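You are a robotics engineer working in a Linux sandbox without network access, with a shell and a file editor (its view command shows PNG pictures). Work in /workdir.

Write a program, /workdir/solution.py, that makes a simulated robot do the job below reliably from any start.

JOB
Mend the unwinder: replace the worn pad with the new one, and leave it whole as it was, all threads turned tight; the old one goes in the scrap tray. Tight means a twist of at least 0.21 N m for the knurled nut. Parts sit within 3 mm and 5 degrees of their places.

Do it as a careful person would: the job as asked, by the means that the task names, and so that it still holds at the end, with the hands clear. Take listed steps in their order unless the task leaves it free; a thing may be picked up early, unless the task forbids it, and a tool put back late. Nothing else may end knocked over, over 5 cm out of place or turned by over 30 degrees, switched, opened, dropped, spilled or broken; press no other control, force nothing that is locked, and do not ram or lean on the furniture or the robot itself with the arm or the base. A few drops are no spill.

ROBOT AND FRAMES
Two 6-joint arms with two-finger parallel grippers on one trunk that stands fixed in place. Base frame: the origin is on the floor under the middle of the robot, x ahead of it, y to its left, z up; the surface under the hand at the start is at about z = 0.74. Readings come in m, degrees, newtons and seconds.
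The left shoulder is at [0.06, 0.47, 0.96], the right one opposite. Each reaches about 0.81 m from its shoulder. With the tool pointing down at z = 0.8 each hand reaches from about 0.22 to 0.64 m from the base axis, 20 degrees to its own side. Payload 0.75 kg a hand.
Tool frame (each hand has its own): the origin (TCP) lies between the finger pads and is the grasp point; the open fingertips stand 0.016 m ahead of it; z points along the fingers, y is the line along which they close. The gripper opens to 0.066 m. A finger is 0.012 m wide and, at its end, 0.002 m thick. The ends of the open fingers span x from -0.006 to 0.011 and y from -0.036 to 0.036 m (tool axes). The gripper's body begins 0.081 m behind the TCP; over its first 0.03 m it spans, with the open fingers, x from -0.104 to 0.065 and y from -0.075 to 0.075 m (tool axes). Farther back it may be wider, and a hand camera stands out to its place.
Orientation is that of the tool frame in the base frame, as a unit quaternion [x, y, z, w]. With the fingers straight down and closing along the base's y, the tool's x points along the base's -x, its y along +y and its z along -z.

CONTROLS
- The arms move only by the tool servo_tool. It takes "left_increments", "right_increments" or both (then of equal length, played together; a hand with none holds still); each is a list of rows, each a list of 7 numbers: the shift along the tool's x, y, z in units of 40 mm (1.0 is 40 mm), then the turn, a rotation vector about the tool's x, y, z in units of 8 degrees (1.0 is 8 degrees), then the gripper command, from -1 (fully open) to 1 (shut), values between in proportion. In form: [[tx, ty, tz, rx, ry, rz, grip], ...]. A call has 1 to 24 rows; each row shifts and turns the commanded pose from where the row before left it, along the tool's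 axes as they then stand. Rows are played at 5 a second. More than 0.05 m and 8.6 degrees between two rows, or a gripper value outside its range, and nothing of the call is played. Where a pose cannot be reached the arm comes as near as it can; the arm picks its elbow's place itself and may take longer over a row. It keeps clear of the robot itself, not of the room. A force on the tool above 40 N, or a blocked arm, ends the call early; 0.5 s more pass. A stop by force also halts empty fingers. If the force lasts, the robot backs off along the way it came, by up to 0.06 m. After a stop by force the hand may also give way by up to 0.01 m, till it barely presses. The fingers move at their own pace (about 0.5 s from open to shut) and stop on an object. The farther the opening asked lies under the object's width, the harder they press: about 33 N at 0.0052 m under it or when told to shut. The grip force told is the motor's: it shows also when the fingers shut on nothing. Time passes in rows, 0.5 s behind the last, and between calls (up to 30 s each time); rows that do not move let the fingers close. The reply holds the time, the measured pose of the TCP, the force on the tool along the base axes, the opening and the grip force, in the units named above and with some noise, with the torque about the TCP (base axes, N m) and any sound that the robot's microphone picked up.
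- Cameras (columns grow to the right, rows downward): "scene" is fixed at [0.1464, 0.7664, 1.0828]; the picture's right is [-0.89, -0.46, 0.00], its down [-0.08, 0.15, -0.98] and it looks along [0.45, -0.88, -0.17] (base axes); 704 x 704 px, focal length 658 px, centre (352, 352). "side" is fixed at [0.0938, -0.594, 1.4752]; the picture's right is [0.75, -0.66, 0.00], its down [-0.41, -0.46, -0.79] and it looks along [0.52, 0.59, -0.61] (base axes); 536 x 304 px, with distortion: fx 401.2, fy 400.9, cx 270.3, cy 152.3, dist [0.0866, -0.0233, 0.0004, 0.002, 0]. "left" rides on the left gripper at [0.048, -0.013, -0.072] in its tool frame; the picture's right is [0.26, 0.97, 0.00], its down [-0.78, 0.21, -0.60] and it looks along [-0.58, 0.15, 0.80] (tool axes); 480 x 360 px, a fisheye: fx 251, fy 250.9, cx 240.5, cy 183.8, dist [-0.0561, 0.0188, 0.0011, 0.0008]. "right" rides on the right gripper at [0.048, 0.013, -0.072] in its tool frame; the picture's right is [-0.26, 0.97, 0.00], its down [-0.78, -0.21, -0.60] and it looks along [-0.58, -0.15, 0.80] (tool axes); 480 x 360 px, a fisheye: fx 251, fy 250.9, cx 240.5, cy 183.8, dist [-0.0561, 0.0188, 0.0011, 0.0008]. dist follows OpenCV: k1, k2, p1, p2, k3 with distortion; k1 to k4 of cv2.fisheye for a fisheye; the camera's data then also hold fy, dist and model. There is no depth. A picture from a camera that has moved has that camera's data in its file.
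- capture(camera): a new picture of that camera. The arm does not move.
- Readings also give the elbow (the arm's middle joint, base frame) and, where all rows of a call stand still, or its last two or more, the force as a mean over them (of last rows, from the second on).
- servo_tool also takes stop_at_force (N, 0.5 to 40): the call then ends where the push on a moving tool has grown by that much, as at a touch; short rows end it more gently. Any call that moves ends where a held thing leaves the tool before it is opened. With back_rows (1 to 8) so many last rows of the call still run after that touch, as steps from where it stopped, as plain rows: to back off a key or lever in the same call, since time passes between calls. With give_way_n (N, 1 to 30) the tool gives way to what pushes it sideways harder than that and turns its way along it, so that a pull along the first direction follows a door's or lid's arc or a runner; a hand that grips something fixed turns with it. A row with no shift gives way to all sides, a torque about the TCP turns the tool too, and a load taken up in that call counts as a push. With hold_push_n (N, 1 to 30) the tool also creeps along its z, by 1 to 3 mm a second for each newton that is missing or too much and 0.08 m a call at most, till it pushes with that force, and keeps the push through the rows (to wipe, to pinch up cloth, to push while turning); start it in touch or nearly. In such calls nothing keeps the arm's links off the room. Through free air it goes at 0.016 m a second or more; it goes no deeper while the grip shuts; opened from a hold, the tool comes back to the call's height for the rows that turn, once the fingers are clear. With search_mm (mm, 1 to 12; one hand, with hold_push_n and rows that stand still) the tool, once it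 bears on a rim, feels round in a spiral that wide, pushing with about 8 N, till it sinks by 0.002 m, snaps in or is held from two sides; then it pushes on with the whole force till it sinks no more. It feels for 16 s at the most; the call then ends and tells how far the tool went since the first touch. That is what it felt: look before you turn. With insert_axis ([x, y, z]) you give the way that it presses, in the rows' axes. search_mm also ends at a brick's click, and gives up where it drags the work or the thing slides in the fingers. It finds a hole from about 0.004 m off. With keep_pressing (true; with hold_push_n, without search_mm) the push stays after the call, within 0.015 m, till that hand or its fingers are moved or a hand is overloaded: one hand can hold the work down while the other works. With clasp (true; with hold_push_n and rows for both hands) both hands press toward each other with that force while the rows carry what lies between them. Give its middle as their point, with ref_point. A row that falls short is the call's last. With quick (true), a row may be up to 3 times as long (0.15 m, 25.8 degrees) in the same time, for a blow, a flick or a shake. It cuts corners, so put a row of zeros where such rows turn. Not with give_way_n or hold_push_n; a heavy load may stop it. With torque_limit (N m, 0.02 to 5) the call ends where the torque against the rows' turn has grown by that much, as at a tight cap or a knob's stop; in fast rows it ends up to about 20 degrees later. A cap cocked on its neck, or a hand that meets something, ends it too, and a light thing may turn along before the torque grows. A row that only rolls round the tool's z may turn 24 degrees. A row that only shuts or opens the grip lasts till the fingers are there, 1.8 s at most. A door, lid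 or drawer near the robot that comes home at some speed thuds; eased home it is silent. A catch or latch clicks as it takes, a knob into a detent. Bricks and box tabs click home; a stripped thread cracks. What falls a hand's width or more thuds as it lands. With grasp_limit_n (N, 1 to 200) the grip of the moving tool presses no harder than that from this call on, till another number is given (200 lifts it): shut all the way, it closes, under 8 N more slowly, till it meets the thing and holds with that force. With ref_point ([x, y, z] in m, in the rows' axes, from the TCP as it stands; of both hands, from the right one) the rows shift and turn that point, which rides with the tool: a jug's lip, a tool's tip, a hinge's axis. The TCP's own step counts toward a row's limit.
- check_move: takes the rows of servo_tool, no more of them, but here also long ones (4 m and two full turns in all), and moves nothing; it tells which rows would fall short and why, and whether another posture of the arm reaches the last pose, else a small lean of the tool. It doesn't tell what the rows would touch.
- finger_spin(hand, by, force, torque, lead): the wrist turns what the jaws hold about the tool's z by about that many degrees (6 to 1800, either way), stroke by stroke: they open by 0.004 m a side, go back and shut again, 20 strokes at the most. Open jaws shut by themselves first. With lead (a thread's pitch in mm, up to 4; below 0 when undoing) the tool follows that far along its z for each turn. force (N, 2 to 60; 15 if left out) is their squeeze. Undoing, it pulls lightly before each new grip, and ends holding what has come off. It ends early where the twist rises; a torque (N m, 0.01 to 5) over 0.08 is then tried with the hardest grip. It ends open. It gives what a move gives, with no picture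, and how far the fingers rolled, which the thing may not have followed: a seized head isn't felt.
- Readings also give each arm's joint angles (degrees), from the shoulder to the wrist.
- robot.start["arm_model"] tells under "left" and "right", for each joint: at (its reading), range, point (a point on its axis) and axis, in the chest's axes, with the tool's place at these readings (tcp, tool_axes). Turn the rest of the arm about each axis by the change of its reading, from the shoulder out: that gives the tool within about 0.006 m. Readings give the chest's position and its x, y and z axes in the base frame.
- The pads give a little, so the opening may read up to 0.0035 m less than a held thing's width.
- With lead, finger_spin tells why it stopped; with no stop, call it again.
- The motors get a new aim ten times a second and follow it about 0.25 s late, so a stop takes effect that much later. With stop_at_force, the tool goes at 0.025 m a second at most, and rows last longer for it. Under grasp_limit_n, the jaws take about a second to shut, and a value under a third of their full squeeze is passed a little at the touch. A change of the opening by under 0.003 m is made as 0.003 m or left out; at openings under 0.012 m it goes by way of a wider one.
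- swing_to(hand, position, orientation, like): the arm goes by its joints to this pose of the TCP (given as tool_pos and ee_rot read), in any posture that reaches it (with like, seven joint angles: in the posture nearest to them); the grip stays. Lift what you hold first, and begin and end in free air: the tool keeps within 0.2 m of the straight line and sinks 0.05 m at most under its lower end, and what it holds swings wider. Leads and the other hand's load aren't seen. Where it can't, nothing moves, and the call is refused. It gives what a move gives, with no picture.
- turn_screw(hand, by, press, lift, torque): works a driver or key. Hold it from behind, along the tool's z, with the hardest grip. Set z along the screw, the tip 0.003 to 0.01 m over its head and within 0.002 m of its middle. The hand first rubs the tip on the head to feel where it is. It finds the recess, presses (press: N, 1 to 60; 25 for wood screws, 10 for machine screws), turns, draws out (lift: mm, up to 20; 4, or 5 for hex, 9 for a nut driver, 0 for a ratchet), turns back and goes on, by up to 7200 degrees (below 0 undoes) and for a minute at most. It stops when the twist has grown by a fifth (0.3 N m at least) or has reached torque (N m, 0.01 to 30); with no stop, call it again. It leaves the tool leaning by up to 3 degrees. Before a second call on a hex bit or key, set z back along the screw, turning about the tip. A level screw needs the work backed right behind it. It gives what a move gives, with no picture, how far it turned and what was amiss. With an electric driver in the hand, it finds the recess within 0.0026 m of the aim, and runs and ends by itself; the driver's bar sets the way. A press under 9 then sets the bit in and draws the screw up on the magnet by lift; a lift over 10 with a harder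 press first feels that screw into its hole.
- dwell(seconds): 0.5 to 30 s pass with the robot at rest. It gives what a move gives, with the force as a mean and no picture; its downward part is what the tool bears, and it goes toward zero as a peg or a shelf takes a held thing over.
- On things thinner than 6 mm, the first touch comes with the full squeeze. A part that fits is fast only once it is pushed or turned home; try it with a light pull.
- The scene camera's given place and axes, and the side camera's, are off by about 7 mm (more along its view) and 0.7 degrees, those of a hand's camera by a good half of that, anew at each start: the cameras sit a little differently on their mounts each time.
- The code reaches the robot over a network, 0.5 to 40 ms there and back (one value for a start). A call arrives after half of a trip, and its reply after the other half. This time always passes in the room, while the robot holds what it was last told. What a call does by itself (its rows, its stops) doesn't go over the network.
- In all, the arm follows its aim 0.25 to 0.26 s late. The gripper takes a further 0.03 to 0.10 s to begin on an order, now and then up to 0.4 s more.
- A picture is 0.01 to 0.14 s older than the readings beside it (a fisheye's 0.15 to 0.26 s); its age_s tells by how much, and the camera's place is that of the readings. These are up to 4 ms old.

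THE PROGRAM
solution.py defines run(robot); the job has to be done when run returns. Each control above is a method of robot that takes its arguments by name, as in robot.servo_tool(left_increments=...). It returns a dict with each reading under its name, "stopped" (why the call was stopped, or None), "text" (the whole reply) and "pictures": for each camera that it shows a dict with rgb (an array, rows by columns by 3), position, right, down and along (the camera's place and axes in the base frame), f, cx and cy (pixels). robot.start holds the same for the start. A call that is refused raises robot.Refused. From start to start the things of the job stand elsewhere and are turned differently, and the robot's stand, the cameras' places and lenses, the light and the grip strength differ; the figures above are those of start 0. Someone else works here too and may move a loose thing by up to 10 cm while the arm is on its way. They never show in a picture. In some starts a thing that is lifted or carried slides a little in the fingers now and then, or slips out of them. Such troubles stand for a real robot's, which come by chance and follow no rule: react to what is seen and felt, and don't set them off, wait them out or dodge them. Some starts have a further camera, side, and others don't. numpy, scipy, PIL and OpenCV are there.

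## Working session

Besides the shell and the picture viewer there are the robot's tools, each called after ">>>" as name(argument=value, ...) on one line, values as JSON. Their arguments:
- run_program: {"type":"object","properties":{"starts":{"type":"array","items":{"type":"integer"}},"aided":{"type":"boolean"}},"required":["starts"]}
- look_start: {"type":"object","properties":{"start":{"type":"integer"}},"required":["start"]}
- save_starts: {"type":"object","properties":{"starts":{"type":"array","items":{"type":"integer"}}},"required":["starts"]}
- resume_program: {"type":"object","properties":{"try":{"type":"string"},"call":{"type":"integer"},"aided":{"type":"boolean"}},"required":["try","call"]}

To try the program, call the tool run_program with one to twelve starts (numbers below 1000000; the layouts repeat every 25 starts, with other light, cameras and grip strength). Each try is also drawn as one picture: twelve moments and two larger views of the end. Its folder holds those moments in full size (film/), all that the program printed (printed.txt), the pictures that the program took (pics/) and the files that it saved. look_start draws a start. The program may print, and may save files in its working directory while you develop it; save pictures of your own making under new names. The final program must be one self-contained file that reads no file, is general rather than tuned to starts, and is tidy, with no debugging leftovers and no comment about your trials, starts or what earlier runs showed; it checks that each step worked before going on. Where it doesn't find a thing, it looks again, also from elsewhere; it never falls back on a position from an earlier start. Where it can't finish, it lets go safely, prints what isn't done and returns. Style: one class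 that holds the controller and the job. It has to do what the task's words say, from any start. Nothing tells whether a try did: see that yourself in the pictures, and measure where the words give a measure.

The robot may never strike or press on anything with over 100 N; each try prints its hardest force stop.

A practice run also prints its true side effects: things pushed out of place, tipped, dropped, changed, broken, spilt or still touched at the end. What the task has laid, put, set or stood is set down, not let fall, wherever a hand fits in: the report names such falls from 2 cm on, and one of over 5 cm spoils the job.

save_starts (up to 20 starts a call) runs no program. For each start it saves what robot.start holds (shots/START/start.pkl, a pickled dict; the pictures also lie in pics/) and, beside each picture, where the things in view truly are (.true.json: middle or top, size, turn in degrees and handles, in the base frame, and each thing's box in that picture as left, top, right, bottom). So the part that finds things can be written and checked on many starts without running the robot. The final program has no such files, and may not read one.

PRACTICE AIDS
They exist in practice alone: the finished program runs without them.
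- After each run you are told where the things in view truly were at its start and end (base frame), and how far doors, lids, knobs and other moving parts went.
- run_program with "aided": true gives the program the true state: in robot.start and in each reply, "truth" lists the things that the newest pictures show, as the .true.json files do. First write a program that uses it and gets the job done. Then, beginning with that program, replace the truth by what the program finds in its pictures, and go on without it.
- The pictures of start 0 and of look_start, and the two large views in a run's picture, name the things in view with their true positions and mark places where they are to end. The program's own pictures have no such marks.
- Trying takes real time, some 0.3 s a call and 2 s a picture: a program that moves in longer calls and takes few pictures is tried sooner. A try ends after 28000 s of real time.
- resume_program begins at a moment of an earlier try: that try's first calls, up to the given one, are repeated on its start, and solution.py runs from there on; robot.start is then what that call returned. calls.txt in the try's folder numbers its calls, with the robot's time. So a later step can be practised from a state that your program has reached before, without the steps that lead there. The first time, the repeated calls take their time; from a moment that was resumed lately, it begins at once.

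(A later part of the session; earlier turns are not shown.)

```bash
cd /workdir; cat src/a_head.py src/d_parts.py src/b_geom.py src/f_robot.py
```

```text
"""Replace the worn pad of the seam tape unwinder.

The nut, cheek, reel and plate come off the spindle and are parked on the bench, the worn pad
goes to the scrap tray, and the stack is built up again on the new pad.  Each hand camera is
calibrated on its own fingertips and each arm on the unwinder's base; every part is located by
fitting its outline in the hand camera's picture.  Metres and radians, unless a name says else.
"""
from contextlib import suppress
from itertools import chain
from types import SimpleNamespace as Record

import cv2
import numpy as np
from scipy.ndimage import gaussian_filter1d
from scipy.optimize import least_squares
from scipy.signal import fftconvolve
from scipy.spatial.transform import Rotation

DEG = np.pi / 180
UP = np.array([0.0, 0.0, 1.0])
HANDS = ("left", "right")
BENCH = 0.74

# The robot.
JOINTS = [0, 1, 3, 4, 5, 6]                  # the readings that belong to real joints
DEAD_BAND = DEG * np.array([0.13, 0.85, 0.33, 0.22, 0.24, 0.22])   # half of each joint's friction band
DROOP = DEG * np.array([0, 0.7, -0.3, 0, 0.3, 0])                  # the middle of that band
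SAG = DEG * np.array([0, -0.5, 2.2, -10.0, -1.2, 0])               # give per metre of level lever
LEAST_ELBOW = 24 * DEG
OPEN = 0.066
# Outline edges of a finger (from, to, samples, outward), with y counted from its inner face.
FINGER_EDGES = (((0.00928, 0.00342, 0.013), (0.01353, 0.01264, -0.008), 16, (1, 0, 0)),
                ((0.0065, 0.0, 0.016), (0.0015, 0.0, 0.016), 5, (0, 0, 1)),
                ((-0.00256, 0.00036, 0.012), (-0.01951, 0.00514, -0.035), 24, (-1, 0, 0)))
FINGER_HULL = np.array([(0.009, 0, 0.016), (-0.0012, 0, 0.016), (0.009, 0.0025, 0.016),
                        (0.017, 0.021, -0.026), (0.017, 0.003, -0.026), (-0.0195, 0.005, -0.035),
                        (-0.027, 0.007, -0.056), (0.0, 0.03, -0.056)])
HAND_BODY = np.array([(x, y, -0.081) for x in np.linspace(-0.104, 0.065, 18) for y in np.linspace(-0.075, 0.075, 16)]
                     + [(x, y, -0.055) for x in np.linspace(0.03, 0.075, 5) for y in np.linspace(-0.035, 0.035, 8)])
PINCH = np.array([0.004, 0, 0.013])          # where the fingertips take a part
NUT_PINCH = np.array([0.0007, 0, 0.013])     # the same on the wrist's axis, for turning
NUT_JAWS, STROKE = 0.044, 300 * DEG
TRAVEL_HEIGHT, LOOK_HEIGHT = 0.888, 0.868
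ROBOT_FRONT = 0.17

# The unwinder: origin on the bench under the spindle, x toward the guide rollers.
BASE_X, BASE_Y, BASE_Z = (-0.0603, 0.1254), 0.0502, 0.0075
LABEL_X, LABEL_Y = (0.0149, 0.0864), -0.0338
ROLLERS, ROLLER_RADIUS, ROLLER_TOP = ((0.104, -0.0171), (0.104, 0.0171)), 0.0101, 0.0747
SPINDLE_TOP, THREAD_TOP, THREAD_PITCH = 0.105, 0.0925, 0.00125
TWIST_AIM = 0.42                             # N m as read; 0.21 is asked for, and the wrist's friction reads too
TRAY_HALF, TRAY_FLOOR, TRAY_TOP = 0.055, 0.003, 0.022

# Hue, hue tolerance (degrees) and least saturation of each material, with the bench as grey.
COLOURS = {"teal": (150, 10, 0.07), "blue": (122, 10, 0.09), "brass": (-52, 6, 0.06),
           "cork": (-43, 7, 0.04), "orange": (-40, 6, 0.14), "red": (-25, 6, 0.14)}

# Each part: the height of its foot on the spindle, its cylinders (radius, foot, top), the rim of its hole,
# its material, the width that the fingers take, how far over its foot their tips end, and their force.
PARTS = {name: Record(seat=seat, body=body, hole=hole, colour=material, width=width, tips=tips, force=force)
         for name, seat, body, hole, material, width, tips, force in (
    ("worn pad", 0.032, [(0.026, 0, 0.010)], 0.0046, "grey", 0.052, 0.001, 22),
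    ("new pad", 0.032, [(0.026, 0, 0.010)], 0.0044, "cork", 0.052, 0.001, 22),
    ("plate", 0.042, [(0.045, 0, 0.004), (0.0125, 0.004, 0.024)], 0.0045, "grey", 0.025, 0.008, 200),
    ("reel", 0.046, [(0.028, 0, 0.022)], 0.0131, "orange", 0.056, 0.005, 22),
    ("cheek", 0.068, [(0.042, 0, 0.004), (0.012, 0.004, 0.017)], 0.0044, "blue", 0.024, 0.0058, 200),
    ("nut", 0.085, [(0.0143, 0, 0.015)], 0.0045, "brass", 0.030, 0.002, 200))}

# Where a hand looks at the unwinder from to calibrate: distance, side (degrees), height, lean (degrees).
VIEWPOINTS = ((0.13, 0, 0.98, 0), (0.05, 60, 0.90, 0), (0.05, -60, 0.90, 0), (0.14, 0, 0.87, 20), (0.03, 0, 0.89, 8))

# Where to try a part's hole over the spindle, one place after the other.
NUDGES = [radius * np.array([np.cos(angle), np.sin(angle), 0])
          for radius, count in ((0, 2), (0.0016, 6), (0.003, 8)) for angle in np.arange(count) * 2 * np.pi / count]


# ---------------------------------------------------------------- geometry

def rot(vector):
    return cv2.Rodrigues(np.asarray(vector, float))[0]


def rotvec(matrix):
    return Rotation.from_matrix(matrix).as_rotvec()


def unit(v):
    return v / (np.linalg.norm(v, axis=-1, keepdims=True) + 1e-12)


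def level(angle):
    return np.array([np.cos(angle), np.sin(angle), 0.0])


def bearing(v):
    return np.arctan2(v[1], v[0])


def apart(a, b):
    """Distance of two places, seen from above."""
    return np.hypot(a[0] - b[0], a[1] - b[1])


def hand_axes(heading, lean):
    """Fingers down, the camera looking along the heading, the fingertips leaning that way."""
    return rot(heading * UP) @ rot([0, -lean, 0]) @ np.diag([-1.0, 1.0, -1.0])


def circle(radius, height, count, centre=(0, 0)):
    """Points of a level circle and their outward directions."""
    angle = np.arange(count) * 2 * np.pi / count
    outward = np.c_[np.cos(angle), np.sin(angle), 0 * angle]
    return outward * radius + [centre[0], centre[1], height], outward


def hidden(points, eye, cylinders):
    """Which points lie behind one of the upright cylinders (x, y, radius, foot, top)."""
    mask = np.zeros(len(points), bool)
    for x, y, radius, foot, top in cylinders:
        for z in np.linspace(foot, top, 2 + int((top - foot) / 0.004)):
            crossing = points + (eye - points) * ((z - points[:, 2]) / (eye[2] - points[:, 2]))[:, None]
            mask |= (z > points[:, 2] + 1e-4) & (np.hypot(crossing[:, 0] - x, crossing[:, 1] - y) < radius)
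    return mask


def finger_points(opening, side):
    return (FINGER_HULL + [0, opening / 2, 0]) * [1, side, 1]


def jaw_width(name):
    return min(OPEN, PARTS[name].width + 0.026)


def grasp_pose(name, foot, heading, lean):
    """The hand's pose for taking an upright part whose foot is at this place."""
    R = hand_axes(heading, lean)
    return foot + (PARTS[name].tips + 0.003 * np.cos(lean) + 0.005 * np.sin(lean)) * UP - R @ PINCH, R


def clearance(p, R, opening, blocks):
    """How far a hand stays from upright cylinders (x, y, radius, height) and from the robot's stand."""
    fingers = np.vstack([finger_points(opening, side) for side in (-1, 1)])
    points = p + np.vstack([(fingers + fingers[:, None]).reshape(-1, 3) / 2, HAND_BODY]) @ R.T
    beside = np.linalg.norm(points[:, None, :2] - blocks[:, :2], axis=2) - blocks[:, 2]
    return min(np.maximum(beside, points[:, 2:] - BENCH - blocks[:, 3]).min(), points[:, 0].min() - ROBOT_FRONT + 0.03)


def make_arm(start, hand):
    model, chest = start["arm_model"][hand], np.array(start["chest position"])
    pivots = np.array(model["point"])[JOINTS] + chest
    return Record(hand=hand, axes=unit(np.array(model["axis"])[JOINTS]), pivots=pivots, shoulder=pivots[1],
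                  home=DEG * np.array(model["at"])[JOINTS], tcp=np.array(model["tcp"]) + chest,
                  tool=Rotation.from_matrix(np.transpose(model["tool_axes"])).as_matrix(),
                  spin=-np.sign(np.dot(model["axis"][6], model["tool_axes"][2])),
                  offsets=np.zeros(6), lead=np.zeros(6), grip=-1.0, sightings=[], load=None)


def forward(arm, q):
    """Place, axes and Jacobian of the TCP at the joint angles q."""
    turn, shift, axes, pivots = np.eye(3), np.zeros(3), [], []
    for axis, pivot, angle in zip(arm.axes, arm.pivots, q - arm.home):
        axes.append(turn @ axis)
        pivots.append(turn @ pivot + shift)
        turn = turn @ rot(axis * angle)
        shift = pivots[-1] - turn @ pivot
    p, axes = turn @ arm.tcp + shift, np.array(axes)
    return p, turn @ arm.tool, np.vstack([np.cross(axes, p - np.array(pivots)).T, axes.T])


def true_forward(arm, q):
    """The same for where the links truly stand when the motors read q."""
    return forward(arm, q + arm.offsets + SAG * forward(arm, q)[2][2])


def inverse(arm, p, R, q):
    """The motor angles near q for a pose. Where the elbow would get too straight, the hand leans."""
    weight = np.array([1, 1, 1, 0.02, 0.02, 0.02])
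    for _ in range(60):
        here, axes, jacobian = true_forward(arm, q)
        error, jacobian = weight * np.r_[p - here, rotvec(R @ axes.T)], jacobian * weight[:, None]
        if q[2] <= LEAST_ELBOW and (np.linalg.pinv(jacobian) @ error)[2] < 0:
            jacobian[:, 2] = 0
        step = np.linalg.solve(jacobian.T @ jacobian + 1e-8 * np.eye(6), jacobian.T @ error)
        q = q + step * min(1.0, 0.2 / (abs(step).max() + 1e-12))
        q[2] = max(q[2], LEAST_ELBOW)
        if abs(step).max() < 2e-5:
            break
    return q


def read_pose(state, hand):
    return np.array(state[hand + "_tool_pos"]), Rotation.from_quat(state[hand + "_ee_rot"]).as_matrix()


def read_motors(state, arm):
    """The joint readings, sharpened with the more finely read pose of the tool."""
    q = DEG * np.array(state[arm.hand + "_joint angles"])[JOINTS]
    (p, R), (here, axes, jacobian) = read_pose(state, arm.hand), forward(arm, q)
    weighted = jacobian.T * [100, 100, 100, 1, 1, 1]
    return q + np.linalg.solve(weighted @ jacobian + np.eye(6), weighted @ np.r_[p - here, rotvec(R @ axes.T)])


def compose(outer, inner):
    return outer[0] + outer[1] @ inner[0], outer[1] @ inner[1]


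def relative(frame, pose):
    """A pose as seen from a frame."""
    return (pose[0] - frame[0]) @ frame[1], frame[1].T @ pose[1]


class Unfinished(Exception):
    """A step of the job that could not be done."""


class Lost(Exception):
    """A part has left the fingers."""


class Mender:
    """Moves the arms, looks, and does the job."""

    def __init__(self, robot):
        self.robot, self.state = robot, dict(robot.start)
        self.arms = [make_arm(robot.start, hand) for hand in HANDS]
        self.stack = ["worn pad", "plate", "reel", "cheek", "nut"]
        self.lying, self.spoilt_spots = {}, []
        self.unwinder = self.spindle = self.tray = self.worker = None
        self.bench = np.stack([*np.meshgrid(np.arange(0.15, 0.8, 0.01), np.arange(-0.7, 0.7, 0.01), BENCH)], -1)[:, :, 0]
        self.bare = np.zeros(self.bench.shape[:2], bool)
        self.take_readings()

    # ------------------------------------------------------------ moving

    def take_readings(self):
        for arm in self.arms:
            arm.q, arm.opening = read_motors(self.state, arm), self.state[arm.hand + "_opening"]
            arm.p, arm.R, _ = true_forward(arm, arm.q)

    def call(self, control, **arguments):
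        reply = getattr(self.robot, control)(**arguments)
        self.state.update(reply)
        self.take_readings()
        if any(arm.load and arm.opening < PARTS[arm.load.name].width - 0.007 for arm in self.arms):
            raise Lost
        return reply

    def play(self, arm, steps, **options):
        """Play steps (shift, turn) in the tool's axes; tells whether they ran to their end."""
        rows = [np.r_[step[:3] / 0.04, step[3:] / (8 * DEG), arm.grip].tolist() for step in steps]
        lead, arm.lead = arm.lead, DROOP
        if any(self.call("servo_tool", **{arm.hand + "_increments": rows[k:k + 24]}, **options)["stopped"]
               for k in range(0, len(rows), 24)):
            return False
        arm.lead = lead
        return True

    def follow(self, arm, path, **options):
        """Run the motors through these angles, each led by as much as its friction holds it back."""
        aims, last = [arm.q + arm.lead], arm.q
        for q in path:
            lead = np.sign(q - last) * DEAD_BAND * (abs(q - last) > 0.02 * DEG)
            if last is arm.q and abs(lead - arm.lead).max() > 0.4 * DEG:
                aims.append(last + lead)
            aims.append(q + lead)
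            last, arm.lead = q, lead
        steps = []
        for start, end in zip(aims, aims[1:]):
            shift, turn = relative(forward(arm, start - DROOP), forward(arm, end - DROOP))
            turn = rotvec(turn)
            count = int(max(np.linalg.norm(shift) / 0.048, np.linalg.norm(turn) / (8.4 * DEG))) + 1
            steps += [np.r_[shift @ rot(k * turn / count), turn] / count for k in range(count)]
        return self.play(arm, steps, **options)

    def glide(self, arm, p, R=None, step=0.025, **options):
        """Go straight to a pose, at most `step` a row, easing into it."""
        turn = np.zeros(3) if R is None else rotvec(R @ arm.R.T)
        count = int(max(np.linalg.norm(p - arm.p) / step, np.linalg.norm(turn) / (7 * DEG))) + 1
        path = [arm.q]
        for share in np.r_[1:count, count - 0.25, count] / count:
            path.append(inverse(arm, arm.p + share * (p - arm.p), rot(share * turn) @ arm.R, path[-1]))
        return self.follow(arm, path[1:], **options)

    def settle(self, arm, p, R, tolerance=0.0006, step=0.025):
        """Go to a pose, then trim the place with single joints while friction holds the others."""
        goal = inverse(arm, p, R, arm.q)
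        p, R, jacobian = true_forward(arm, goal)
        glides = 0
        for _ in range(12):
            if np.linalg.norm(p - arm.p) > 0.005 or np.linalg.norm(rotvec(R @ arm.R.T)) > 1.5 * DEG:
                glides += 1
                if glides > 4 or not self.glide(arm, p, R, step):
                    return False
                continue
            trimming = [0, 1, 4]
            change = np.linalg.lstsq(jacobian[:3, trimming], p - arm.p, rcond=0.05)[0]
            needed = abs(change) * np.linalg.norm(jacobian[:3, trimming], axis=0) > tolerance * np.array([1, 2, 1])
            if not needed.any():
                return True
            q = arm.q.copy()
            q[trimming] += change * needed
            self.follow(arm, [q])
        return False

    def press(self, arm, q):
        """Aim for joint angles that something may keep the arm from, and note how far that winds it up."""
        if self.follow(arm, [q]):
            arm.lead = arm.lead + q - arm.q

    def ease_off(self, arm):
        self.follow(arm, [arm.q])

    def feel(self, arm, p, R):
        """Go straight to a place in short steps; tells whether nothing stopped the hand."""
        start, distance = arm.p, np.linalg.norm(p - arm.p)
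        step = np.clip(0.02 * apart(start, arm.shoulder) ** 2, 0.0035, 0.006)
        way, lags = unit(p - start), []
        for gone in np.linspace(0, distance, max(2, round(distance / step)) + 1)[1:]:
            self.press(arm, inverse(arm, start + gone * way, R, arm.q))
            lags.append(gone - (arm.p - start) @ way)
            if lags[-1] - min(lags) > 0.8 * step:
                self.ease_off(arm)
                return False
        return True

    def rise(self, arm, height=TRAVEL_HEIGHT):
        if arm.p[2] < height - 0.006:
            self.glide(arm, np.r_[arm.p[:2], height], step=0.01)

    def travel(self, arm, p, R):
        """Go over a place at a height that clears everything on the bench."""
        self.rise(arm)
        self.glide(arm, np.r_[p[:2], TRAVEL_HEIGHT], R)

    def roll(self, arm, angle, step=22 * DEG, **options):
        """Turn the wrist alone, counterclockwise as seen from above."""
        count = int(abs(angle) / step) + 1
        return self.play(arm, [np.r_[np.zeros(5), -angle / count]] * count, **options)

    def set_jaws(self, arm, opening, force=200):
        arm.grip = float(np.clip(1 - 2 * opening / OPEN, -1, 1))
        self.call("servo_tool", **{arm.hand + "_increments": [[0, 0, 0, 0, 0, 0, arm.grip]]}, grasp_limit_n=force)

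    def rest(self, arm):
        side = np.sign(arm.shoulder[1])
        place = np.array([0.3, 0.37 * side, 1.0])
        if np.linalg.norm(arm.p - place) > 0.03:
            self.rise(arm, 0.92)
            self.glide(arm, place, hand_axes(-25 * DEG * side, 0), 0.035)

    def other(self, arm):
        return self.arms[arm is self.arms[0]]

    def nearest(self, p):
        return min(self.arms, key=lambda arm: apart(arm.shoulder, p))

    # ------------------------------------------------------------ looking

    def look(self, arm, at_load=False):
        """A picture of the hand at rest, posed by the calibration and blind to the fingers and what they hold."""
        self.call("dwell", seconds=0.5)
        view = make_view(self.call("capture", camera=arm.hand)["pictures"][arm.hand])
        view.p, view.R = compose((arm.p, arm.R), arm.mount)
        for side in (-1, 1):
            blind_to(view, arm.p + finger_points(arm.opening, side) @ arm.R.T)
        if arm.load and not at_load:
            p, R = compose((arm.p, arm.R), arm.load.pose)
            blind_to(view, p + np.vstack([circle(radius, z, 24)[0] for radius, *ends in PARTS[arm.load.name].body
                                          for z in ends]) @ R.T)
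        return view

    def find_mount(self, arm, picture):
        """Where the camera sits on the hand, from the fingers in its picture."""
        view, fingers = make_view(picture), finger_outline(arm.opening)
        p, R = read_pose(self.state, arm.hand)
        fit = fit_outline(view, fingers, slide_outline(view, fingers, p, R, 36), R, 0.008, 0.4 * DEG,
                          (12, 9, 6, 4, 2.5, 2))
        arm.mount = arm.first_mount = relative((fit.p, fit.R), (view.p, view.R))
        arm.mount_weight = whitener(fit.information + np.diag([1e4] * 3 + [2e4] * 3), fit.R, 0.0003, 0.1 * DEG)
        return fit.share > 0.6

    def sight_unwinder(self, arm, view):
        """Fit the unwinder in the hand's newest picture, and calibrate with it if it fits well."""
        outline = unwinder_outline(self.stack, untouched=True)
        p, R = self.unwinder
        guesses = [(slide_outline(view, outline, p, R, 40), R)]
        score, *spotted = spot_unwinder(view) if not arm.sightings else (0, None, None)
        guesses += [spotted] * int(score > 0.3)
        fit = max((fit_outline(view, outline, p, R, 0.03, 5 * DEG, (20, 14, 9, 6, 4, 3, 2)) for p, R in guesses),
                  key=lambda fit: fit.count)
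        if fit.count < 70 or fit.share < 0.6:
            return False
        arm.sightings.append(Record(q=arm.q, seen=relative((view.p, view.R), (fit.p, fit.R)),
                                    weight=whitener(fit.information, fit.R, 0.0004, 0.1 * DEG)))
        self.calibrate()
        return True

    def calibrate(self):
        """Find the joints' offsets, the cameras' mounts and the unwinder's pose from all sightings."""
        def misses(x):
            self.unwinder = np.array([x[0], x[1], BENCH + x[3]]), rot(x[2] * UP)
            out = [x[3:4] / 0.001]
            for arm, (offsets, change) in zip(self.arms, x[4:].reshape(2, 2, 6)):
                arm.offsets = offsets.copy()
                arm.mount = relative((change[:3], rot(change[3:])), arm.first_mount)
                out += [offsets / (2.5 * DEG), arm.mount_weight @ change]
                for sighting in arm.sightings:
                    camera = compose(true_forward(arm, sighting.q), arm.mount)
                    p, R = relative(self.unwinder, compose(camera, sighting.seen))
                    out.append(sighting.weight @ np.r_[p, rotvec(R)])
            return np.concatenate(out)

        x = np.r_[self.unwinder[0][:2], bearing(self.unwinder[1][:, 0]), 0,
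                  np.concatenate([np.r_[arm.offsets, np.zeros(6)] for arm in self.arms])]
        x = least_squares(misses, x, x_scale=0.01, max_nfev=8).x
        misses(x)
        self.take_readings()

    def view_from(self, arm, target, distance, side, height, lean):
        """Bring the hand to face a target from that distance, or from as near as it reaches."""
        p = target - distance * level(bearing(target - arm.shoulder) + side)
        p -= max(0.0, self.behind(p) - 0.03) * level(bearing(self.unwinder[0]))
        reach = apart(p, arm.shoulder)
        p = arm.shoulder + (p - arm.shoulder) * np.clip(reach, 0.25, 0.55) / reach
        heading = bearing(target - p) if apart(target, p) > 0.06 else bearing(target - arm.shoulder) + side
        self.rise(arm, LOOK_HEIGHT)
        self.glide(arm, np.r_[p[:2], height], hand_axes(heading, lean), 0.035)
```

```bash
cd /workdir; cat src/c_vision.py src/e_outline.py; cat dev/harness.py dev/full.py dev/e13.py; cat tmp/S.sh tmp/L.sh
```

```text
# ---------------------------------------------------------------- pictures

def make_view(picture):
    """A picture with its lens and pose, balanced so that the grey bench is 1 in each channel."""
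    rgb = picture["rgb"].astype(np.float32)
    top = rgb.max(2)
    grey = (top - rgb.min(2) < 0.25 * top) & (rgb.mean(2) > 70) & (top < 250)
    image = rgb / (np.median(rgb[grey], axis=0) if grey.any() else np.float32(128))
    smooth = cv2.GaussianBlur(image, (0, 0), 0.8) + 0.01
    red, blue = smooth[..., 0] / smooth.sum(2) - 1 / 3, smooth[..., 2] / smooth.sum(2) - 1 / 3
    axes = np.array([picture["right"], picture["down"], picture["along"]]).T
    rows, columns = np.indices(top.shape)
    unlit = np.hypot(columns - picture["cx"], rows - picture["cy"]) > 1.02 * picture["f"]
    return Record(image=image, hue=np.degrees(np.arctan2(blue, red)), saturation=np.hypot(red, blue),
                  light=smooth.mean(2), maps={}, blind=unlit.astype(np.float32),
                  glare=cv2.GaussianBlur((top > 245).astype(np.float32), (0, 0), 0.8),
                  p=np.array(picture["position"], float), R=Rotation.from_matrix(axes).as_matrix(),
                  focal=np.array([picture["f"], picture.get("fy", picture["f"])]),
                  centre=np.array([picture["cx"], picture["cy"]]),
                  dist=np.array(picture.get("dist", [0] * 4)), fisheye=picture.get("model") == "fisheye")


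def colour(view, name):
    """How much each pixel looks like that material, from 0 to 1."""
    if name not in view.maps:
        neutral = np.clip((0.09 - view.saturation) / 0.03, 0, 1)
        if name == "dark":
            score = np.clip((0.5 - view.light) / 0.15, 0, 1) * neutral
        elif name == "grey":
            score = neutral
        else:
            hue, tolerance, saturation = COLOURS[name]
            score = (np.clip(1.5 - abs(view.hue - hue) / (tolerance * (1 + 3 * view.glare)), 0, 1)
                     * np.clip(2 * view.saturation / (saturation * (1 - 0.7 * view.glare)) - 1, 0, 1)
                     * np.clip(view.light / 0.06 - 1, 0, 1))
        view.maps[name] = score.astype(np.float32)
    return view.maps[name]


def lens_gain(view, x):
    k = view.dist if view.fisheye else np.r_[view.dist[:2], 0, 0]
    return 1 + x ** 2 * (k[0] + x ** 2 * (k[1] + x ** 2 * (k[2] + x ** 2 * k[3])))


def project(view, points):
    local = (np.asarray(points) - view.p) @ view.R
    angle = np.arctan2(np.hypot(local[..., 0], local[..., 1]), local[..., 2])
    x = np.minimum(angle, 1.5) if view.fisheye else np.tan(np.minimum(angle, 1.0))
    return unit(local[..., :2]) * (x * lens_gain(view, x))[..., None] * view.focal + view.centre


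def rays(view, pixels):
    xy = (np.asarray(pixels, float) - view.centre) / view.focal
    x = radius = np.linalg.norm(xy, axis=-1, keepdims=True)
    for _ in range(8):
        x = radius / lens_gain(view, x)
    angle = x if view.fisheye else np.arctan(x)
    return np.concatenate([unit(xy) * np.sin(angle), np.cos(angle)], axis=-1) @ view.R.T


def at_height(view, pixels, z):
    """The points at height z that these pixels show (far away for rays that never get there)."""
    ray = rays(view, pixels)
    return view.p + ray * (z - view.p[2]) / np.minimum(ray[..., 2:], -1e-3)


def sample(image, pixels, outside=0.0):
    flat = np.asarray(pixels, np.float32).reshape(-1, np.shape(pixels)[-2], 2)
    values = cv2.remap(image, flat, None, cv2.INTER_LINEAR, borderValue=outside)
    return values.reshape(np.shape(pixels)[:-1] + image.shape[2:])


def blobs(mask, least_area):
    """The pixels of each connected patch, the largest first."""
    count, labels, stats, _ = cv2.connectedComponentsWithStats(mask.astype(np.uint8))
    order = sorted(range(1, count), key=lambda k: -stats[k, 4])
    return [np.argwhere(labels == k)[:, ::-1] for k in order[:12] if stats[k, 4] >= least_area]


def stroke(points, outward, inside, keep=slice(None), along=None):
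    """A piece of an outline, and the material that lies inside of it (None for any edge)."""
    along = np.cross(UP, outward) if along is None else along
    outward, along = (np.broadcast_to(np.asarray(v, float), points.shape) for v in (outward, along))
    return points[keep], outward[keep], along[keep], np.full(len(points), inside, object)[keep]


def trace(view, outline, p, R):
    """The part of an outline that should show: its points, pixels, normals and materials."""
    points, outward, along, inside = (np.concatenate(c) for c in zip(*outline((view.p - p) @ R)))
    pixels = project(view, p + points @ R.T)
    tangent = unit(project(view, p + (points + 1e-4 * along) @ R.T) - pixels)
    normals = np.c_[tangent[:, 1], -tangent[:, 0]]
    normals *= np.sign(((project(view, p + (points + 1e-4 * outward) @ R.T) - pixels) * normals).sum(1))[:, None]
    shows = sample(view.blind, pixels, 1.0) < 0.5
    return points[shows], pixels[shows], normals[shows], inside[shows]


def find_edges(view, pixels, normals, inside, reach):
    """For each point, how far along its normal the best fitting edge lies, and if there is one."""
    steps = np.arange(-reach - 3, reach + 3.01, 0.5)
    line = pixels[:, None] + steps[:, None] * normals[:, None]
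    beside = (normals[:, ::-1] * [-1, 1])[:, None]
    profile = sum(sample(view.image, line + k * beside) for k in (-1, 0, 1)) / 3
    slope = 2 * np.linalg.norm(gaussian_filter1d(profile, 1.6, axis=1, order=1), axis=2)
    peak = (slope >= np.roll(slope, 1, 1)) & (slope > np.roll(slope, -1, 1))
    score = peak * np.minimum(slope / 0.08, 1) * (1 + np.minimum(slope, 0.3))
    for name in set(inside) - {None}:
        rows = inside == name
        match = sample(colour(view, name), line[rows])
        score[rows] *= np.roll(match, 5, 1) * (1 - (0 if name == "grey" else 0.8) * np.roll(match, -6, 1))
    score *= np.exp(-0.5 * (steps / reach) ** 2) * (abs(steps) <= reach) * (sample(view.blind, line, 1.0) < 0.5)
    rows, best = np.arange(len(pixels)), score.argmax(1).clip(1, len(steps) - 2)
    before, top, after = (slope[rows, best + k] for k in (-1, 0, 1))
    fraction = np.clip(0.5 * (before - after) / np.minimum(before - 2 * top + after, -1e-9), -1, 1)
    return steps[best] + 0.5 * fraction, score[rows, best] > 0.15


def fit_outline(view, outline, p, R, shift, turn, reaches=(9, 6, 4, 2.5, 2)):
    """Refine a pose, known to within `shift` and `turn`, till the outline lies on the picture's edges.

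    A seventh unknown is how far blur has moved all edges outward.  The result tells how many
    points, and what share of the outline, found their edge.
    """
    prior, moved = np.diag(1 / np.r_[np.ones(3) * shift, np.ones(3) * turn, 0.2] ** 2), np.zeros(7)
    fit = Record(p=p, R=R, count=0, share=0.0, information=np.zeros((6, 6)))
    for reach in reaches:
        points, pixels, normals, inside = trace(view, outline, fit.p, fit.R)
        if len(points) < 8:
            break
        offset, found = find_edges(view, pixels, normals, inside, reach)
        edges = pixels + offset[:, None] * normals

        def misses(x):
            return ((project(view, p + x[:3] + points @ (rot(x[3:6]) @ R).T) - edges) * normals).sum(1) + x[6]

        scale = max(0.5, reach / 4)
        for _ in range(4):
            miss = misses(moved)
            jacobian = np.array([misses(moved + d) - miss for d in np.eye(7) * 1e-5]).T / 1e-5
            weighted = jacobian.T * found / (scale ** 2 + miss ** 2) / 2
            normal = weighted @ jacobian
            moved -= np.linalg.solve(normal + prior, weighted @ miss + prior @ moved)
        good = found & (abs(misses(moved)) < 1.0)
        fit = Record(p=p + moved[:3], R=rot(moved[3:6]) @ R, count=good.sum(), share=good.mean(),
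                     information=normal[:6, :6] - np.outer(normal[6, :6], normal[6, :6]) / (normal + prior)[6, 6])
    return fit


def slide_outline(view, outline, p, R, span):
    """Shift a pose across the line of sight, by up to `span` pixels, to where its colours fit best."""
    _, pixels, normals, inside = trace(view, outline, p, R)
    steps = np.arange(-span, span + 1, 2)
    shifts = np.stack(np.meshgrid(steps, steps), -1).reshape(-1, 1, 2)
    score = np.zeros(len(shifts))
    for name in set(inside) - {None, "grey"}:
        at, gap, match = pixels[inside == name] + shifts, 4 * normals[inside == name], colour(view, name)
        score += (sample(match, at - gap) * (1 - sample(match, at + gap))).sum(1)
    score *= 1 - 0.1 * (shifts ** 2).sum((1, 2)) / span ** 2
    if not score.any():
        return p
    return view.p + rays(view, project(view, p) + shifts[score.argmax(), 0]) * np.linalg.norm(p - view.p)


def finger_outline(opening):
    strokes = []
    for side in (-1, 1):
        for start, end, count, outward in FINGER_EDGES:
            points = (np.linspace(start, end, count) + [0, opening / 2, 0]) * [1, side, 1]
            strokes.append(stroke(points, outward, "dark", along=unit(points[-1] - points[0])))
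    return lambda eye: strokes


def blind_to(view, points, margin=3):
    """Leave out of a picture whatever lies within the hull of these points."""
    hull = cv2.convexHull(np.round(project(view, points)).astype(np.int32))
    cv2.fillConvexPoly(view.blind, hull, 1.0)
    cv2.polylines(view.blind, [hull], True, 1.0, 2 * margin)


def whitener(information, R, shift, turn):
    """The matrix that weighs a fitted pose's error in its own axes R, given this much further noise."""
    axes = np.kron(np.eye(2), R)
    covariance = axes.T @ np.linalg.inv(information + np.eye(6)) @ axes
    return np.linalg.inv(np.linalg.cholesky(covariance + np.diag([shift ** 2] * 3 + [turn ** 2] * 3)))


def from_above(view, centre, span, z, pitch):
    """A square grid at height z, the pixels that show it, and where these can be trusted."""
    steps = np.arange(-span, span, pitch)
    grid = np.stack([*np.meshgrid(centre[0] + steps, centre[1] + steps), np.full((len(steps),) * 2, z)], -1)
    pixels = project(view, grid)
    seen = (sample(view.blind, pixels, 1.0) < 0.1) & (unit(view.p - grid)[..., 2] > 0.3)
    return grid, pixels, cv2.erode(seen.astype(np.uint8), np.ones((5, 5))) > 0


def peaks(score, least, count):
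    """The indices of the highest local maxima."""
    score = score.astype(np.float32)
    found = np.argwhere((score >= cv2.dilate(score, np.ones((9, 9)))) & (score > least))
    return sorted(map(tuple, found), key=lambda index: -score[index])[:count]


def box_strokes(xs, ys, height, inside, eye, screens=()):
    """The outline of a box that stands on the bench."""
    corners = np.array([(xs[0], ys[0], 0), (xs[1], ys[0], 0), (xs[1], ys[1], 0), (xs[0], ys[1], 0)])
    strokes = []
    for start, end in zip(corners, np.roll(corners, -1, 0)):
        points = np.linspace(start, end, int(apart(start, end) / 0.004))[1:-1]
        outward = unit(np.cross(end - start, UP))
        points[:, 2] = 0 if (eye - start) @ outward > 0 else height
        strokes.append(stroke(points, outward, inside, ~hidden(points, eye, screens)))
    return strokes


def cylinders(name, foot=0.0):
    return [(0, 0, radius + 0.002, foot + low, foot + high) for radius, low, high in PARTS[name].body]


def part_strokes(name, eye, foot=0.0, screens=()):
    """The rim of a part against what lies behind it, and the rim of its hole."""
    part = PARTS[name]
    radius, low, high = part.body[0]
    points, outward = circle(radius, foot + high, 72)
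    if name != "nut":
        points[((eye - points) * outward).sum(1) > 0, 2] = foot + low
    hole, away = circle(part.hole, foot + part.body[-1][2], 24)
    return [stroke(points, outward, None if part.colour == "grey" else part.colour,
                   ~hidden(points, eye, cylinders(name, foot)[1:] + list(screens))),
            stroke(hole, away, None, ~hidden(hole, eye, screens))]


def part_outline(name, spindle=0.0):
    """The outline of a part, with so much of the spindle standing over its foot."""
    screens = [(0, 0, 0.0055, 0, spindle)] if spindle else []
    return lambda eye: part_strokes(name, eye, 0.0, screens)


def unwinder_outline(stack, untouched=False):
    """The outline of the unwinder with these parts on its spindle; while untouched, also that of nut and cheek."""
    spindle = (0, 0, 0.0055, 0.032, SPINDLE_TOP)
    screens = [(0, 0, 0.021, BASE_Z + 0.001, 0.032), spindle]
    screens += [(x, y, ROLLER_RADIUS + 0.001, BASE_Z + 0.001, ROLLER_TOP - 0.004) for x, y in ROLLERS]
    screens += [c for name in stack for c in cylinders(name, PARTS[name].seat)]

    def outline(eye):
        strokes = box_strokes(BASE_X, (-BASE_Y, BASE_Y), BASE_Z, "teal", eye, screens)
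        label = np.linspace((LABEL_X[0], LABEL_Y, BASE_Z), (LABEL_X[1], LABEL_Y, BASE_Z), 16)[1:-1]
        strokes.append(stroke(label, np.array([0, -1, 0]), "teal", ~hidden(label, eye, screens)))
        for centre in ROLLERS:
            points, outward = circle(ROLLER_RADIUS, ROLLER_TOP, 16, centre)
            far = ((eye - points) * outward).sum(1) < 0
            strokes.append(stroke(points, outward, "grey", far & ~hidden(points, eye, screens)))
        if untouched:
            strokes += part_strokes("nut", eye, PARTS["nut"].seat, [spindle])[:1]
            strokes += part_strokes("cheek", eye, PARTS["cheek"].seat, cylinders("nut", PARTS["nut"].seat))[:1]
        return strokes
    return outline


def tray_outline(eye):
    return box_strokes((-TRAY_HALF, TRAY_HALF), (-TRAY_HALF, TRAY_HALF), TRAY_TOP, "red", eye)


def looks_like(view, name, p, R):
    """Whether the face of a part at this pose has the right material."""
    part = PARTS[name]
    radius, _, top = part.body[0]
    pixels = project(view, p + np.vstack([circle(share * radius, top, 36)[0] for share in (0.7, 0.85)]) @ R.T)
    pixels = pixels[sample(view.blind, pixels, 1.0) < 0.5]
    if len(pixels) < 10:
        return False
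    light = sample(view.light, pixels)
    grain = np.median(abs(np.diff(light))) / light.mean()
    surface = {"new pad": grain > 0.04, "reel": grain < 0.04, "nut": np.median(light) > 0.35,
               "worn pad": np.median(light) < 0.7}
    return sample(colour(view, part.colour), pixels).mean() > 0.4 and surface.get(name, True)


def fit_part(view, name, p, R, rise=0.001, turn=0.5 * DEG, spindle=0.0):
    """The fitted pose of a part that is expected near this one, or None."""
    fit = fit_outline(view, part_outline(name, spindle), p, R, [0.004, 0.004, rise], turn, (6, 4, 3, 2, 2))
    least = 0.68 if PARTS[name].colour in ("grey", "brass") else 0.58
    return fit if fit.count >= 28 and fit.share > least and looks_like(view, name, fit.p, fit.R) else None


def spot_part(view, name, near, span, screens=(), rise=0.0006):
    """Search for an upright part at the height of `near` and not behind the screens, by the ring that its rim makes."""
    radius, _, top = PARTS[name].body[0]
    pitch = 0.0012
    grid, pixels, seen = from_above(view, near, span + radius, near[2] + top, pitch)
    plan = sample(view.image, pixels)
    if PARTS[name].colour == "cork":
        plan = cv2.morphologyEx(sample(colour(view, "cork"), pixels), cv2.MORPH_CLOSE, np.ones((5, 5))) / 2
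    down, across = np.gradient(np.atleast_3d(cv2.GaussianBlur(plan, (0, 0), 0.8)), axis=(0, 1))
    field = seen * ((across + 1j * down) ** 2).sum(2) / ((across ** 2 + down ** 2).sum(2) + 0.025 ** 2)
    steps = pitch * np.arange(-int(radius / pitch) - 3, int(radius / pitch) + 4)
    offsets = steps + 1j * steps[:, None]
    ring = np.exp(-0.5 * ((abs(offsets) - radius) / pitch) ** 2 - 2j * np.angle(offsets))
    score = fftconvolve(field, ring / abs(ring).sum(), "same").real
    centres = np.array([grid[index] for index in peaks(score, 0.15, 12)] + [near + top * UP])
    fits = (fit_part(view, name, centre - top * UP, np.eye(3), rise) for centre in centres[~hidden(centres, view.p, screens)])
    return next(filter(None, fits), None)


def spot_tray(view, near, span):
    """Search for the red tray; gives its fitted pose, or None."""
    pitch = 0.003
    grid, pixels, seen = from_above(view, near, span + TRAY_HALF, BENCH + TRAY_TOP / 2, pitch)
    red, steps = seen * sample(colour(view, "red"), pixels), pitch * np.arange(-35, 36)
    best = (0.3, None, None)
    for yaw in np.arange(0, 90, 5) * DEG:
        offsets = (steps + 1j * steps[:, None]) * np.exp(-1j * yaw)
        out = np.maximum(abs(offsets.real), abs(offsets.imag)) - TRAY_HALF
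        inside, around = out < 0, (out > 0.003) & (out < 0.02)
        score = fftconvolve(red, inside / inside.sum() - around / around.sum(), "same")
        if score.max() > best[0]:
            best = (score.max(), grid.reshape(-1, 3)[score.argmax()] - TRAY_TOP / 2 * UP, rot(yaw * UP))
    fit = best[1] is not None and fit_outline(view, tray_outline, *best[1:], [0.006, 0.006, 0.002], [DEG, DEG, 3 * DEG], (14, 9, 6, 4, 3))
    return fit if fit and fit.count >= 40 and fit.share > 0.5 else None


def spot_unwinder(view):
    """Search a whole picture for the assembled unwinder; gives its score, place and axes."""
    cheek, nut = PARTS["cheek"], PARTS["nut"]
    stack = [c for name in ("plate", "reel", "cheek", "nut") for c in cylinders(name, PARTS[name].seat)]
    deck = np.array([(x, y, BASE_Z) for x in np.linspace(-0.052, 0.117, 14) for y in np.linspace(-0.028, 0.042, 5)])
    around = np.array([(x, y, 0.004) for x in np.linspace(-0.078, 0.143, 12) for y in (-0.068, 0.068)]
                      + [(x, y, 0.004) for x in (-0.078, 0.143) for y in np.linspace(-0.05, 0.05, 5)])
    best = (0.0, None, None)
    for blob in blobs(colour(view, "blue") > 0.5, 60):
        rim = at_height(view, cv2.convexHull(blob.astype(np.int32))[:, 0], BENCH + cheek.seat + 0.003)
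        across = rim[:, :2] @ unit(np.cross(UP, rim.mean(0) - view.p))[:2]
        if not 0.06 < np.ptp(across) < 0.11:
            continue
        middle = (blob.min(0) + blob.max(0)) / 2
        p = at_height(view, middle, BENCH + cheek.seat + 0.003) * [1, 1, 0] + BENCH * UP
        if not (0.15 < p[0] < 0.85 and abs(p[1]) < 0.75):
            continue
        near_nut = circle(0.009, nut.seat + 0.013, 16)[0]
        brass = sample(colour(view, "brass"), project(view, p + near_nut)).mean()
        for yaw in np.arange(0, 360, 4) * DEG:
            R = rot(yaw * UP)
            shows = ~hidden(deck, (view.p - p) @ R, stack)
            teal = colour(view, "teal")
            score = (sample(teal, project(view, p + deck[shows] @ R.T)).mean()
                     - sample(teal, project(view, p + around @ R.T)).mean()) * (0.5 + 0.5 * min(1.0, 2 * brass))
            if score > best[0]:
                best = (score, p, R)
    return best

# ======================================================== development harness
import pickle, time, base64, sys
np.set_printoptions(precision=2, suppress=True, linewidth=220)
LOG = open("log.txt", "w")
DEV = Record(n=0, view=None, k=0, m=None)
def log(*a): print(DEV.n, *a, file=LOG, flush=True)
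_fit_outline = fit_outline
def fit_outline(view, outline, p, R, *a, **k):
    fit = _fit_outline(view, outline, p, R, *a, **k)
    if not hasattr(view, "canvas"):
        view.canvas = cv2.resize(np.clip(view.image[..., ::-1] * 150 * (1 - 0.3 * view.blind[..., None]), 0, 255).astype(np.uint8), None, fx=2, fy=2, interpolation=cv2.INTER_CUBIC)
        view.name = "v%03d_%d.jpg" % (DEV.n, DEV.k); DEV.k += 1
    _, px, nr, ins = trace(view, outline, fit.p, fit.R)
    if len(px):
        off, found = find_edges(view, px, nr, ins, 2)
        for u, o, f in zip(px, off, found):
            cv2.circle(view.canvas, tuple(np.round((u + .5) * 2 - .5).astype(int)), 1, (0, 255, 0) if f and abs(o) < 1 else (0, 0, 255), -1)
    cv2.imwrite(view.name, view.canvas)
    log("  fit", view.name, sys._getframe(1).f_code.co_name, "n", fit.count, "share %.2f" % fit.share, "p", fit.p * 1e3, "moved", (fit.p - p) * 1e3, rotvec(fit.R @ R.T) / DEG)
    return fit
class Dev(Mender):
    def __init__(self, robot):
        super().__init__(robot); self.views = []; DEV.m = self
        if RESUME:
            self.__dict__.update(pickle.loads(base64.b64decode(RESUME))); DEV.n = self.n; self.take_readings()
    def checkpoint(self, name):
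        d = {k: v for k, v in self.__dict__.items() if k not in ("robot", "state", "views")}; d["n"] = DEV.n
        d["state"] = {k: v for k, v in self.state.items() if k != "pictures"}
        pickle.dump(d, open("cp%03d.pkl" % DEV.n, "wb")); log("CHECKPOINT", name)
    def call(self, control, **k):
        DEV.n += 1; DEV.k = 0
        try: r = super().call(control, **k)
        except Lost:
            log("LOST", self.state["stopped"], "|", " / ".join(l for l in self.state["text"].split("\n") if "joint" not in l and "chest" not in l)); raise
        if control not in ("servo_tool", "capture", "dwell") or r["stopped"] or "sound" in r["text"] or "hear" in r["text"]:
            log(control, {a: b for a, b in k.items() if "incr" not in a}, "stopped", r["stopped"], "|", " / ".join(l for l in r["text"].split("\n") if not l.startswith(("left_", "right_", "chest"))))
        return r
    def show(self, arm, tag=""):
        s, h = self.state, arm.hand
        log(tag, h, "p", arm.p * 1e3, "z", arm.R[:, 2] / DEG, "q", arm.q / DEG, "F", s[h + "_force"], "T", s[h + "_ft_torque"], "op", s[h + "_opening"], s[h + "_grip_force"])
    def glide(self, arm, p, R=None, *a, **k):
        R0 = arm.R if R is None else R; q0 = arm.q; goal = inverse(arm, p, R0, arm.q)
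        r = super().glide(arm, p, R, *a, **k)
        log("glide", arm.hand[0], p * 1e3, "err", (arm.p - p) * 1e3, rotvec(arm.R @ R0.T) / DEG, "dq", (goal - q0) / DEG, "qerr", (arm.q - goal) / DEG, "F", self.state[arm.hand + "_force"])
        return r
    def settle(self, arm, p, R, *a, **k):
        n = DEV.n; r = super().settle(arm, p, R, *a, **k)
        log("settle", r, "calls", DEV.n - n, "err", (arm.p - p) * 1e3, rotvec(arm.R @ R.T) / DEG); return r
    def press(self, arm, q):
        before = arm.p; super().press(arm, q); g = true_forward(arm, q)[0]
        log("  press", "p", arm.p * 1e3, "moved", (arm.p - before) * 1e3, "lag", (arm.p - g) * 1e3, "F", self.state[arm.hand + "_force"])
    def feel(self, arm, p, R):
        r = super().feel(arm, p, R); log("feel", r, "to", p * 1e3, "short", (arm.p - p) * 1e3); return r
    def play(self, arm, steps, **k):
        r = super().play(arm, steps, **k)
        if len(steps) == 4 and not np.any(steps[1]): log("twist", "%.1f" % (arm.q[5] / DEG), self.state[arm.hand + "_ft_torque"][2])
        return r
    def set_jaws(self, arm, *a, **k):
        super().set_jaws(arm, *a, **k); self.show(arm, "jaws")
    def look(self, arm, **k):
        v = super().look(arm, **k); self.note_view(arm, v); return v
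    def note_view(self, arm, v):
        self.views.append(dict(n=DEV.n, hand=arm.hand, p=v.p, R=v.R, tool=(arm.p, arm.R), opening=arm.opening, unwinder=self.unwinder, truth=self.state.get("truth"), stack=list(self.stack), lying=dict(self.lying)))
        pickle.dump(self.views, open("views.pkl", "wb"))
        if self.state.get("truth"): log("  truth", "; ".join("%s %s t%s y%s" % (t["name"], t.get("centre", t.get("top")), t.get("tilt"), t.get("yaw")) for t in self.state["truth"] if t["name"] not in ("leaflet", "scrap tray")))
    def calibrate(self):
        t = time.process_time(); r = None; super().calibrate()
        log("  calib", "unw", self.unwinder[0] * 1e3, "%.1f" % (bearing(self.unwinder[1][:, 0]) / DEG), *[(a.offsets / DEG, a.mount[0] * 1e3) for a in self.arms], "cost %.1f" % (r ** 2).sum() if r is not None else "", "t %.1f" % (time.process_time() - t))
        return r
def _traced(name):
    f = getattr(Mender, name)
    def g(self, *a, **k):
        log(">>", name, *[getattr(x, "hand", getattr(x, "__name__", x * 1e3 if isinstance(x, np.ndarray) and x.ndim == 1 else x if isinstance(x, (str, float, bool)) else "")) for x in a], "t=%.0f" % self.state["clock"])
        r = f(self, *a, **k); log("<<", name, r * 1e3 if isinstance(r, np.ndarray) else r)
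        if name in ("move", "survey", "unscrew", "screw_on"): self.checkpoint(name + " " + str(a[:1]))
        return r
    setattr(Dev, name, g)
for _n in "survey search find_tray scrap move recover pull_off pick_up park slip_on check_load close_on is_seated plan_grasp free_spot find_entry height_on_spindle set_down grip_nut unscrew screw_on tighten".split():
    if hasattr(Mender, _n): _traced(_n)
def run(robot):
    m=Dev(robot); m.mend(); log("END t=%.0f" % m.state["clock"])
def rows_to(arm,qs):
    out=[]; last=arm.q
    for q in qs:
        s,t=relative(forward(arm,last),forward(arm,q)); out.append(np.r_[s/0.04,rotvec(t)/(8*DEG),-1].tolist()); last=q
    return out
def run(robot):
    m=Dev(robot); w=m.arms[0]; m.rest(m.arms[1]); m.rest(w)
    first=True
    for foot in ([0.242,0.103],[0.22,0.1],[0.26,0.1],[0.242,0.0],[0.22,0.25],[0.22,0.0]):
      foot=np.r_[foot,BENCH]; st=bearing(foot-w.shoulder)
      for lean in (4,12,22):
        o=''
        for off in range(-90,91,15):
            p,R=grasp_pose('new pad',foot,st+off*DEG,lean*DEG)
            q1=inverse(w,p+0.13*UP,hand_axes(st,0),w.q); q2=inverse(w,p+0.13*UP,R,q1); q3=inverse(w,p,R,q2)
            r=robot.check_move(left_increments=rows_to(w,[q1,q2,q3]))
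            if first or (off in(-15,0) and lean==12): log(off,lean,{k:v for k,v in r.items()}); first=False
            fingers=np.vstack([HAND_BODY])@R.T+p
            o+=' %d:%s(%.0f)'%(off,'X' if 'short' in r['text'] and 'no row' not in r['text'].lower() else '.',fingers[:,0].min()*1e3)
        log(foot,lean,o)
#!/bin/bash
# short summary of runs
for r in "$@"; do echo "== $r"; grep -E ">> (move|search|recover|unscrew|screw_on|tighten|park|find_tray)|LOST|stopped|<< (find_entry|check_load|close_on|is_seated|set_down|scrap|slip_on) False|END" $r/log.txt | grep -v torque_limit | sed 's/np.float64//g; s/  */ /g; s/>> //; s/<< //; s/ left//; s/ right//; s/ g t=/ t=/; s/ t=[0-9]*//' | cut -c1-60 | tr '\n' ';' | sed 's/;\([0-9]* move\)/\n\1/g' | grep -v "^[0-9]* move [a-z ]*;[0-9]* park$"; echo; done
#!/bin/bash
# usage: L.sh run from to
awk -v a=$2 -v b=$3 '$1>=a && $1<=b' runs/$1/log.txt | grep -v truth | sed 's/ dq .* F \[/ F [/; s/np.float64//g; s/  */ /g' | grep -v "share 0.[0-2]" | cut -c1-${W:-150}
```

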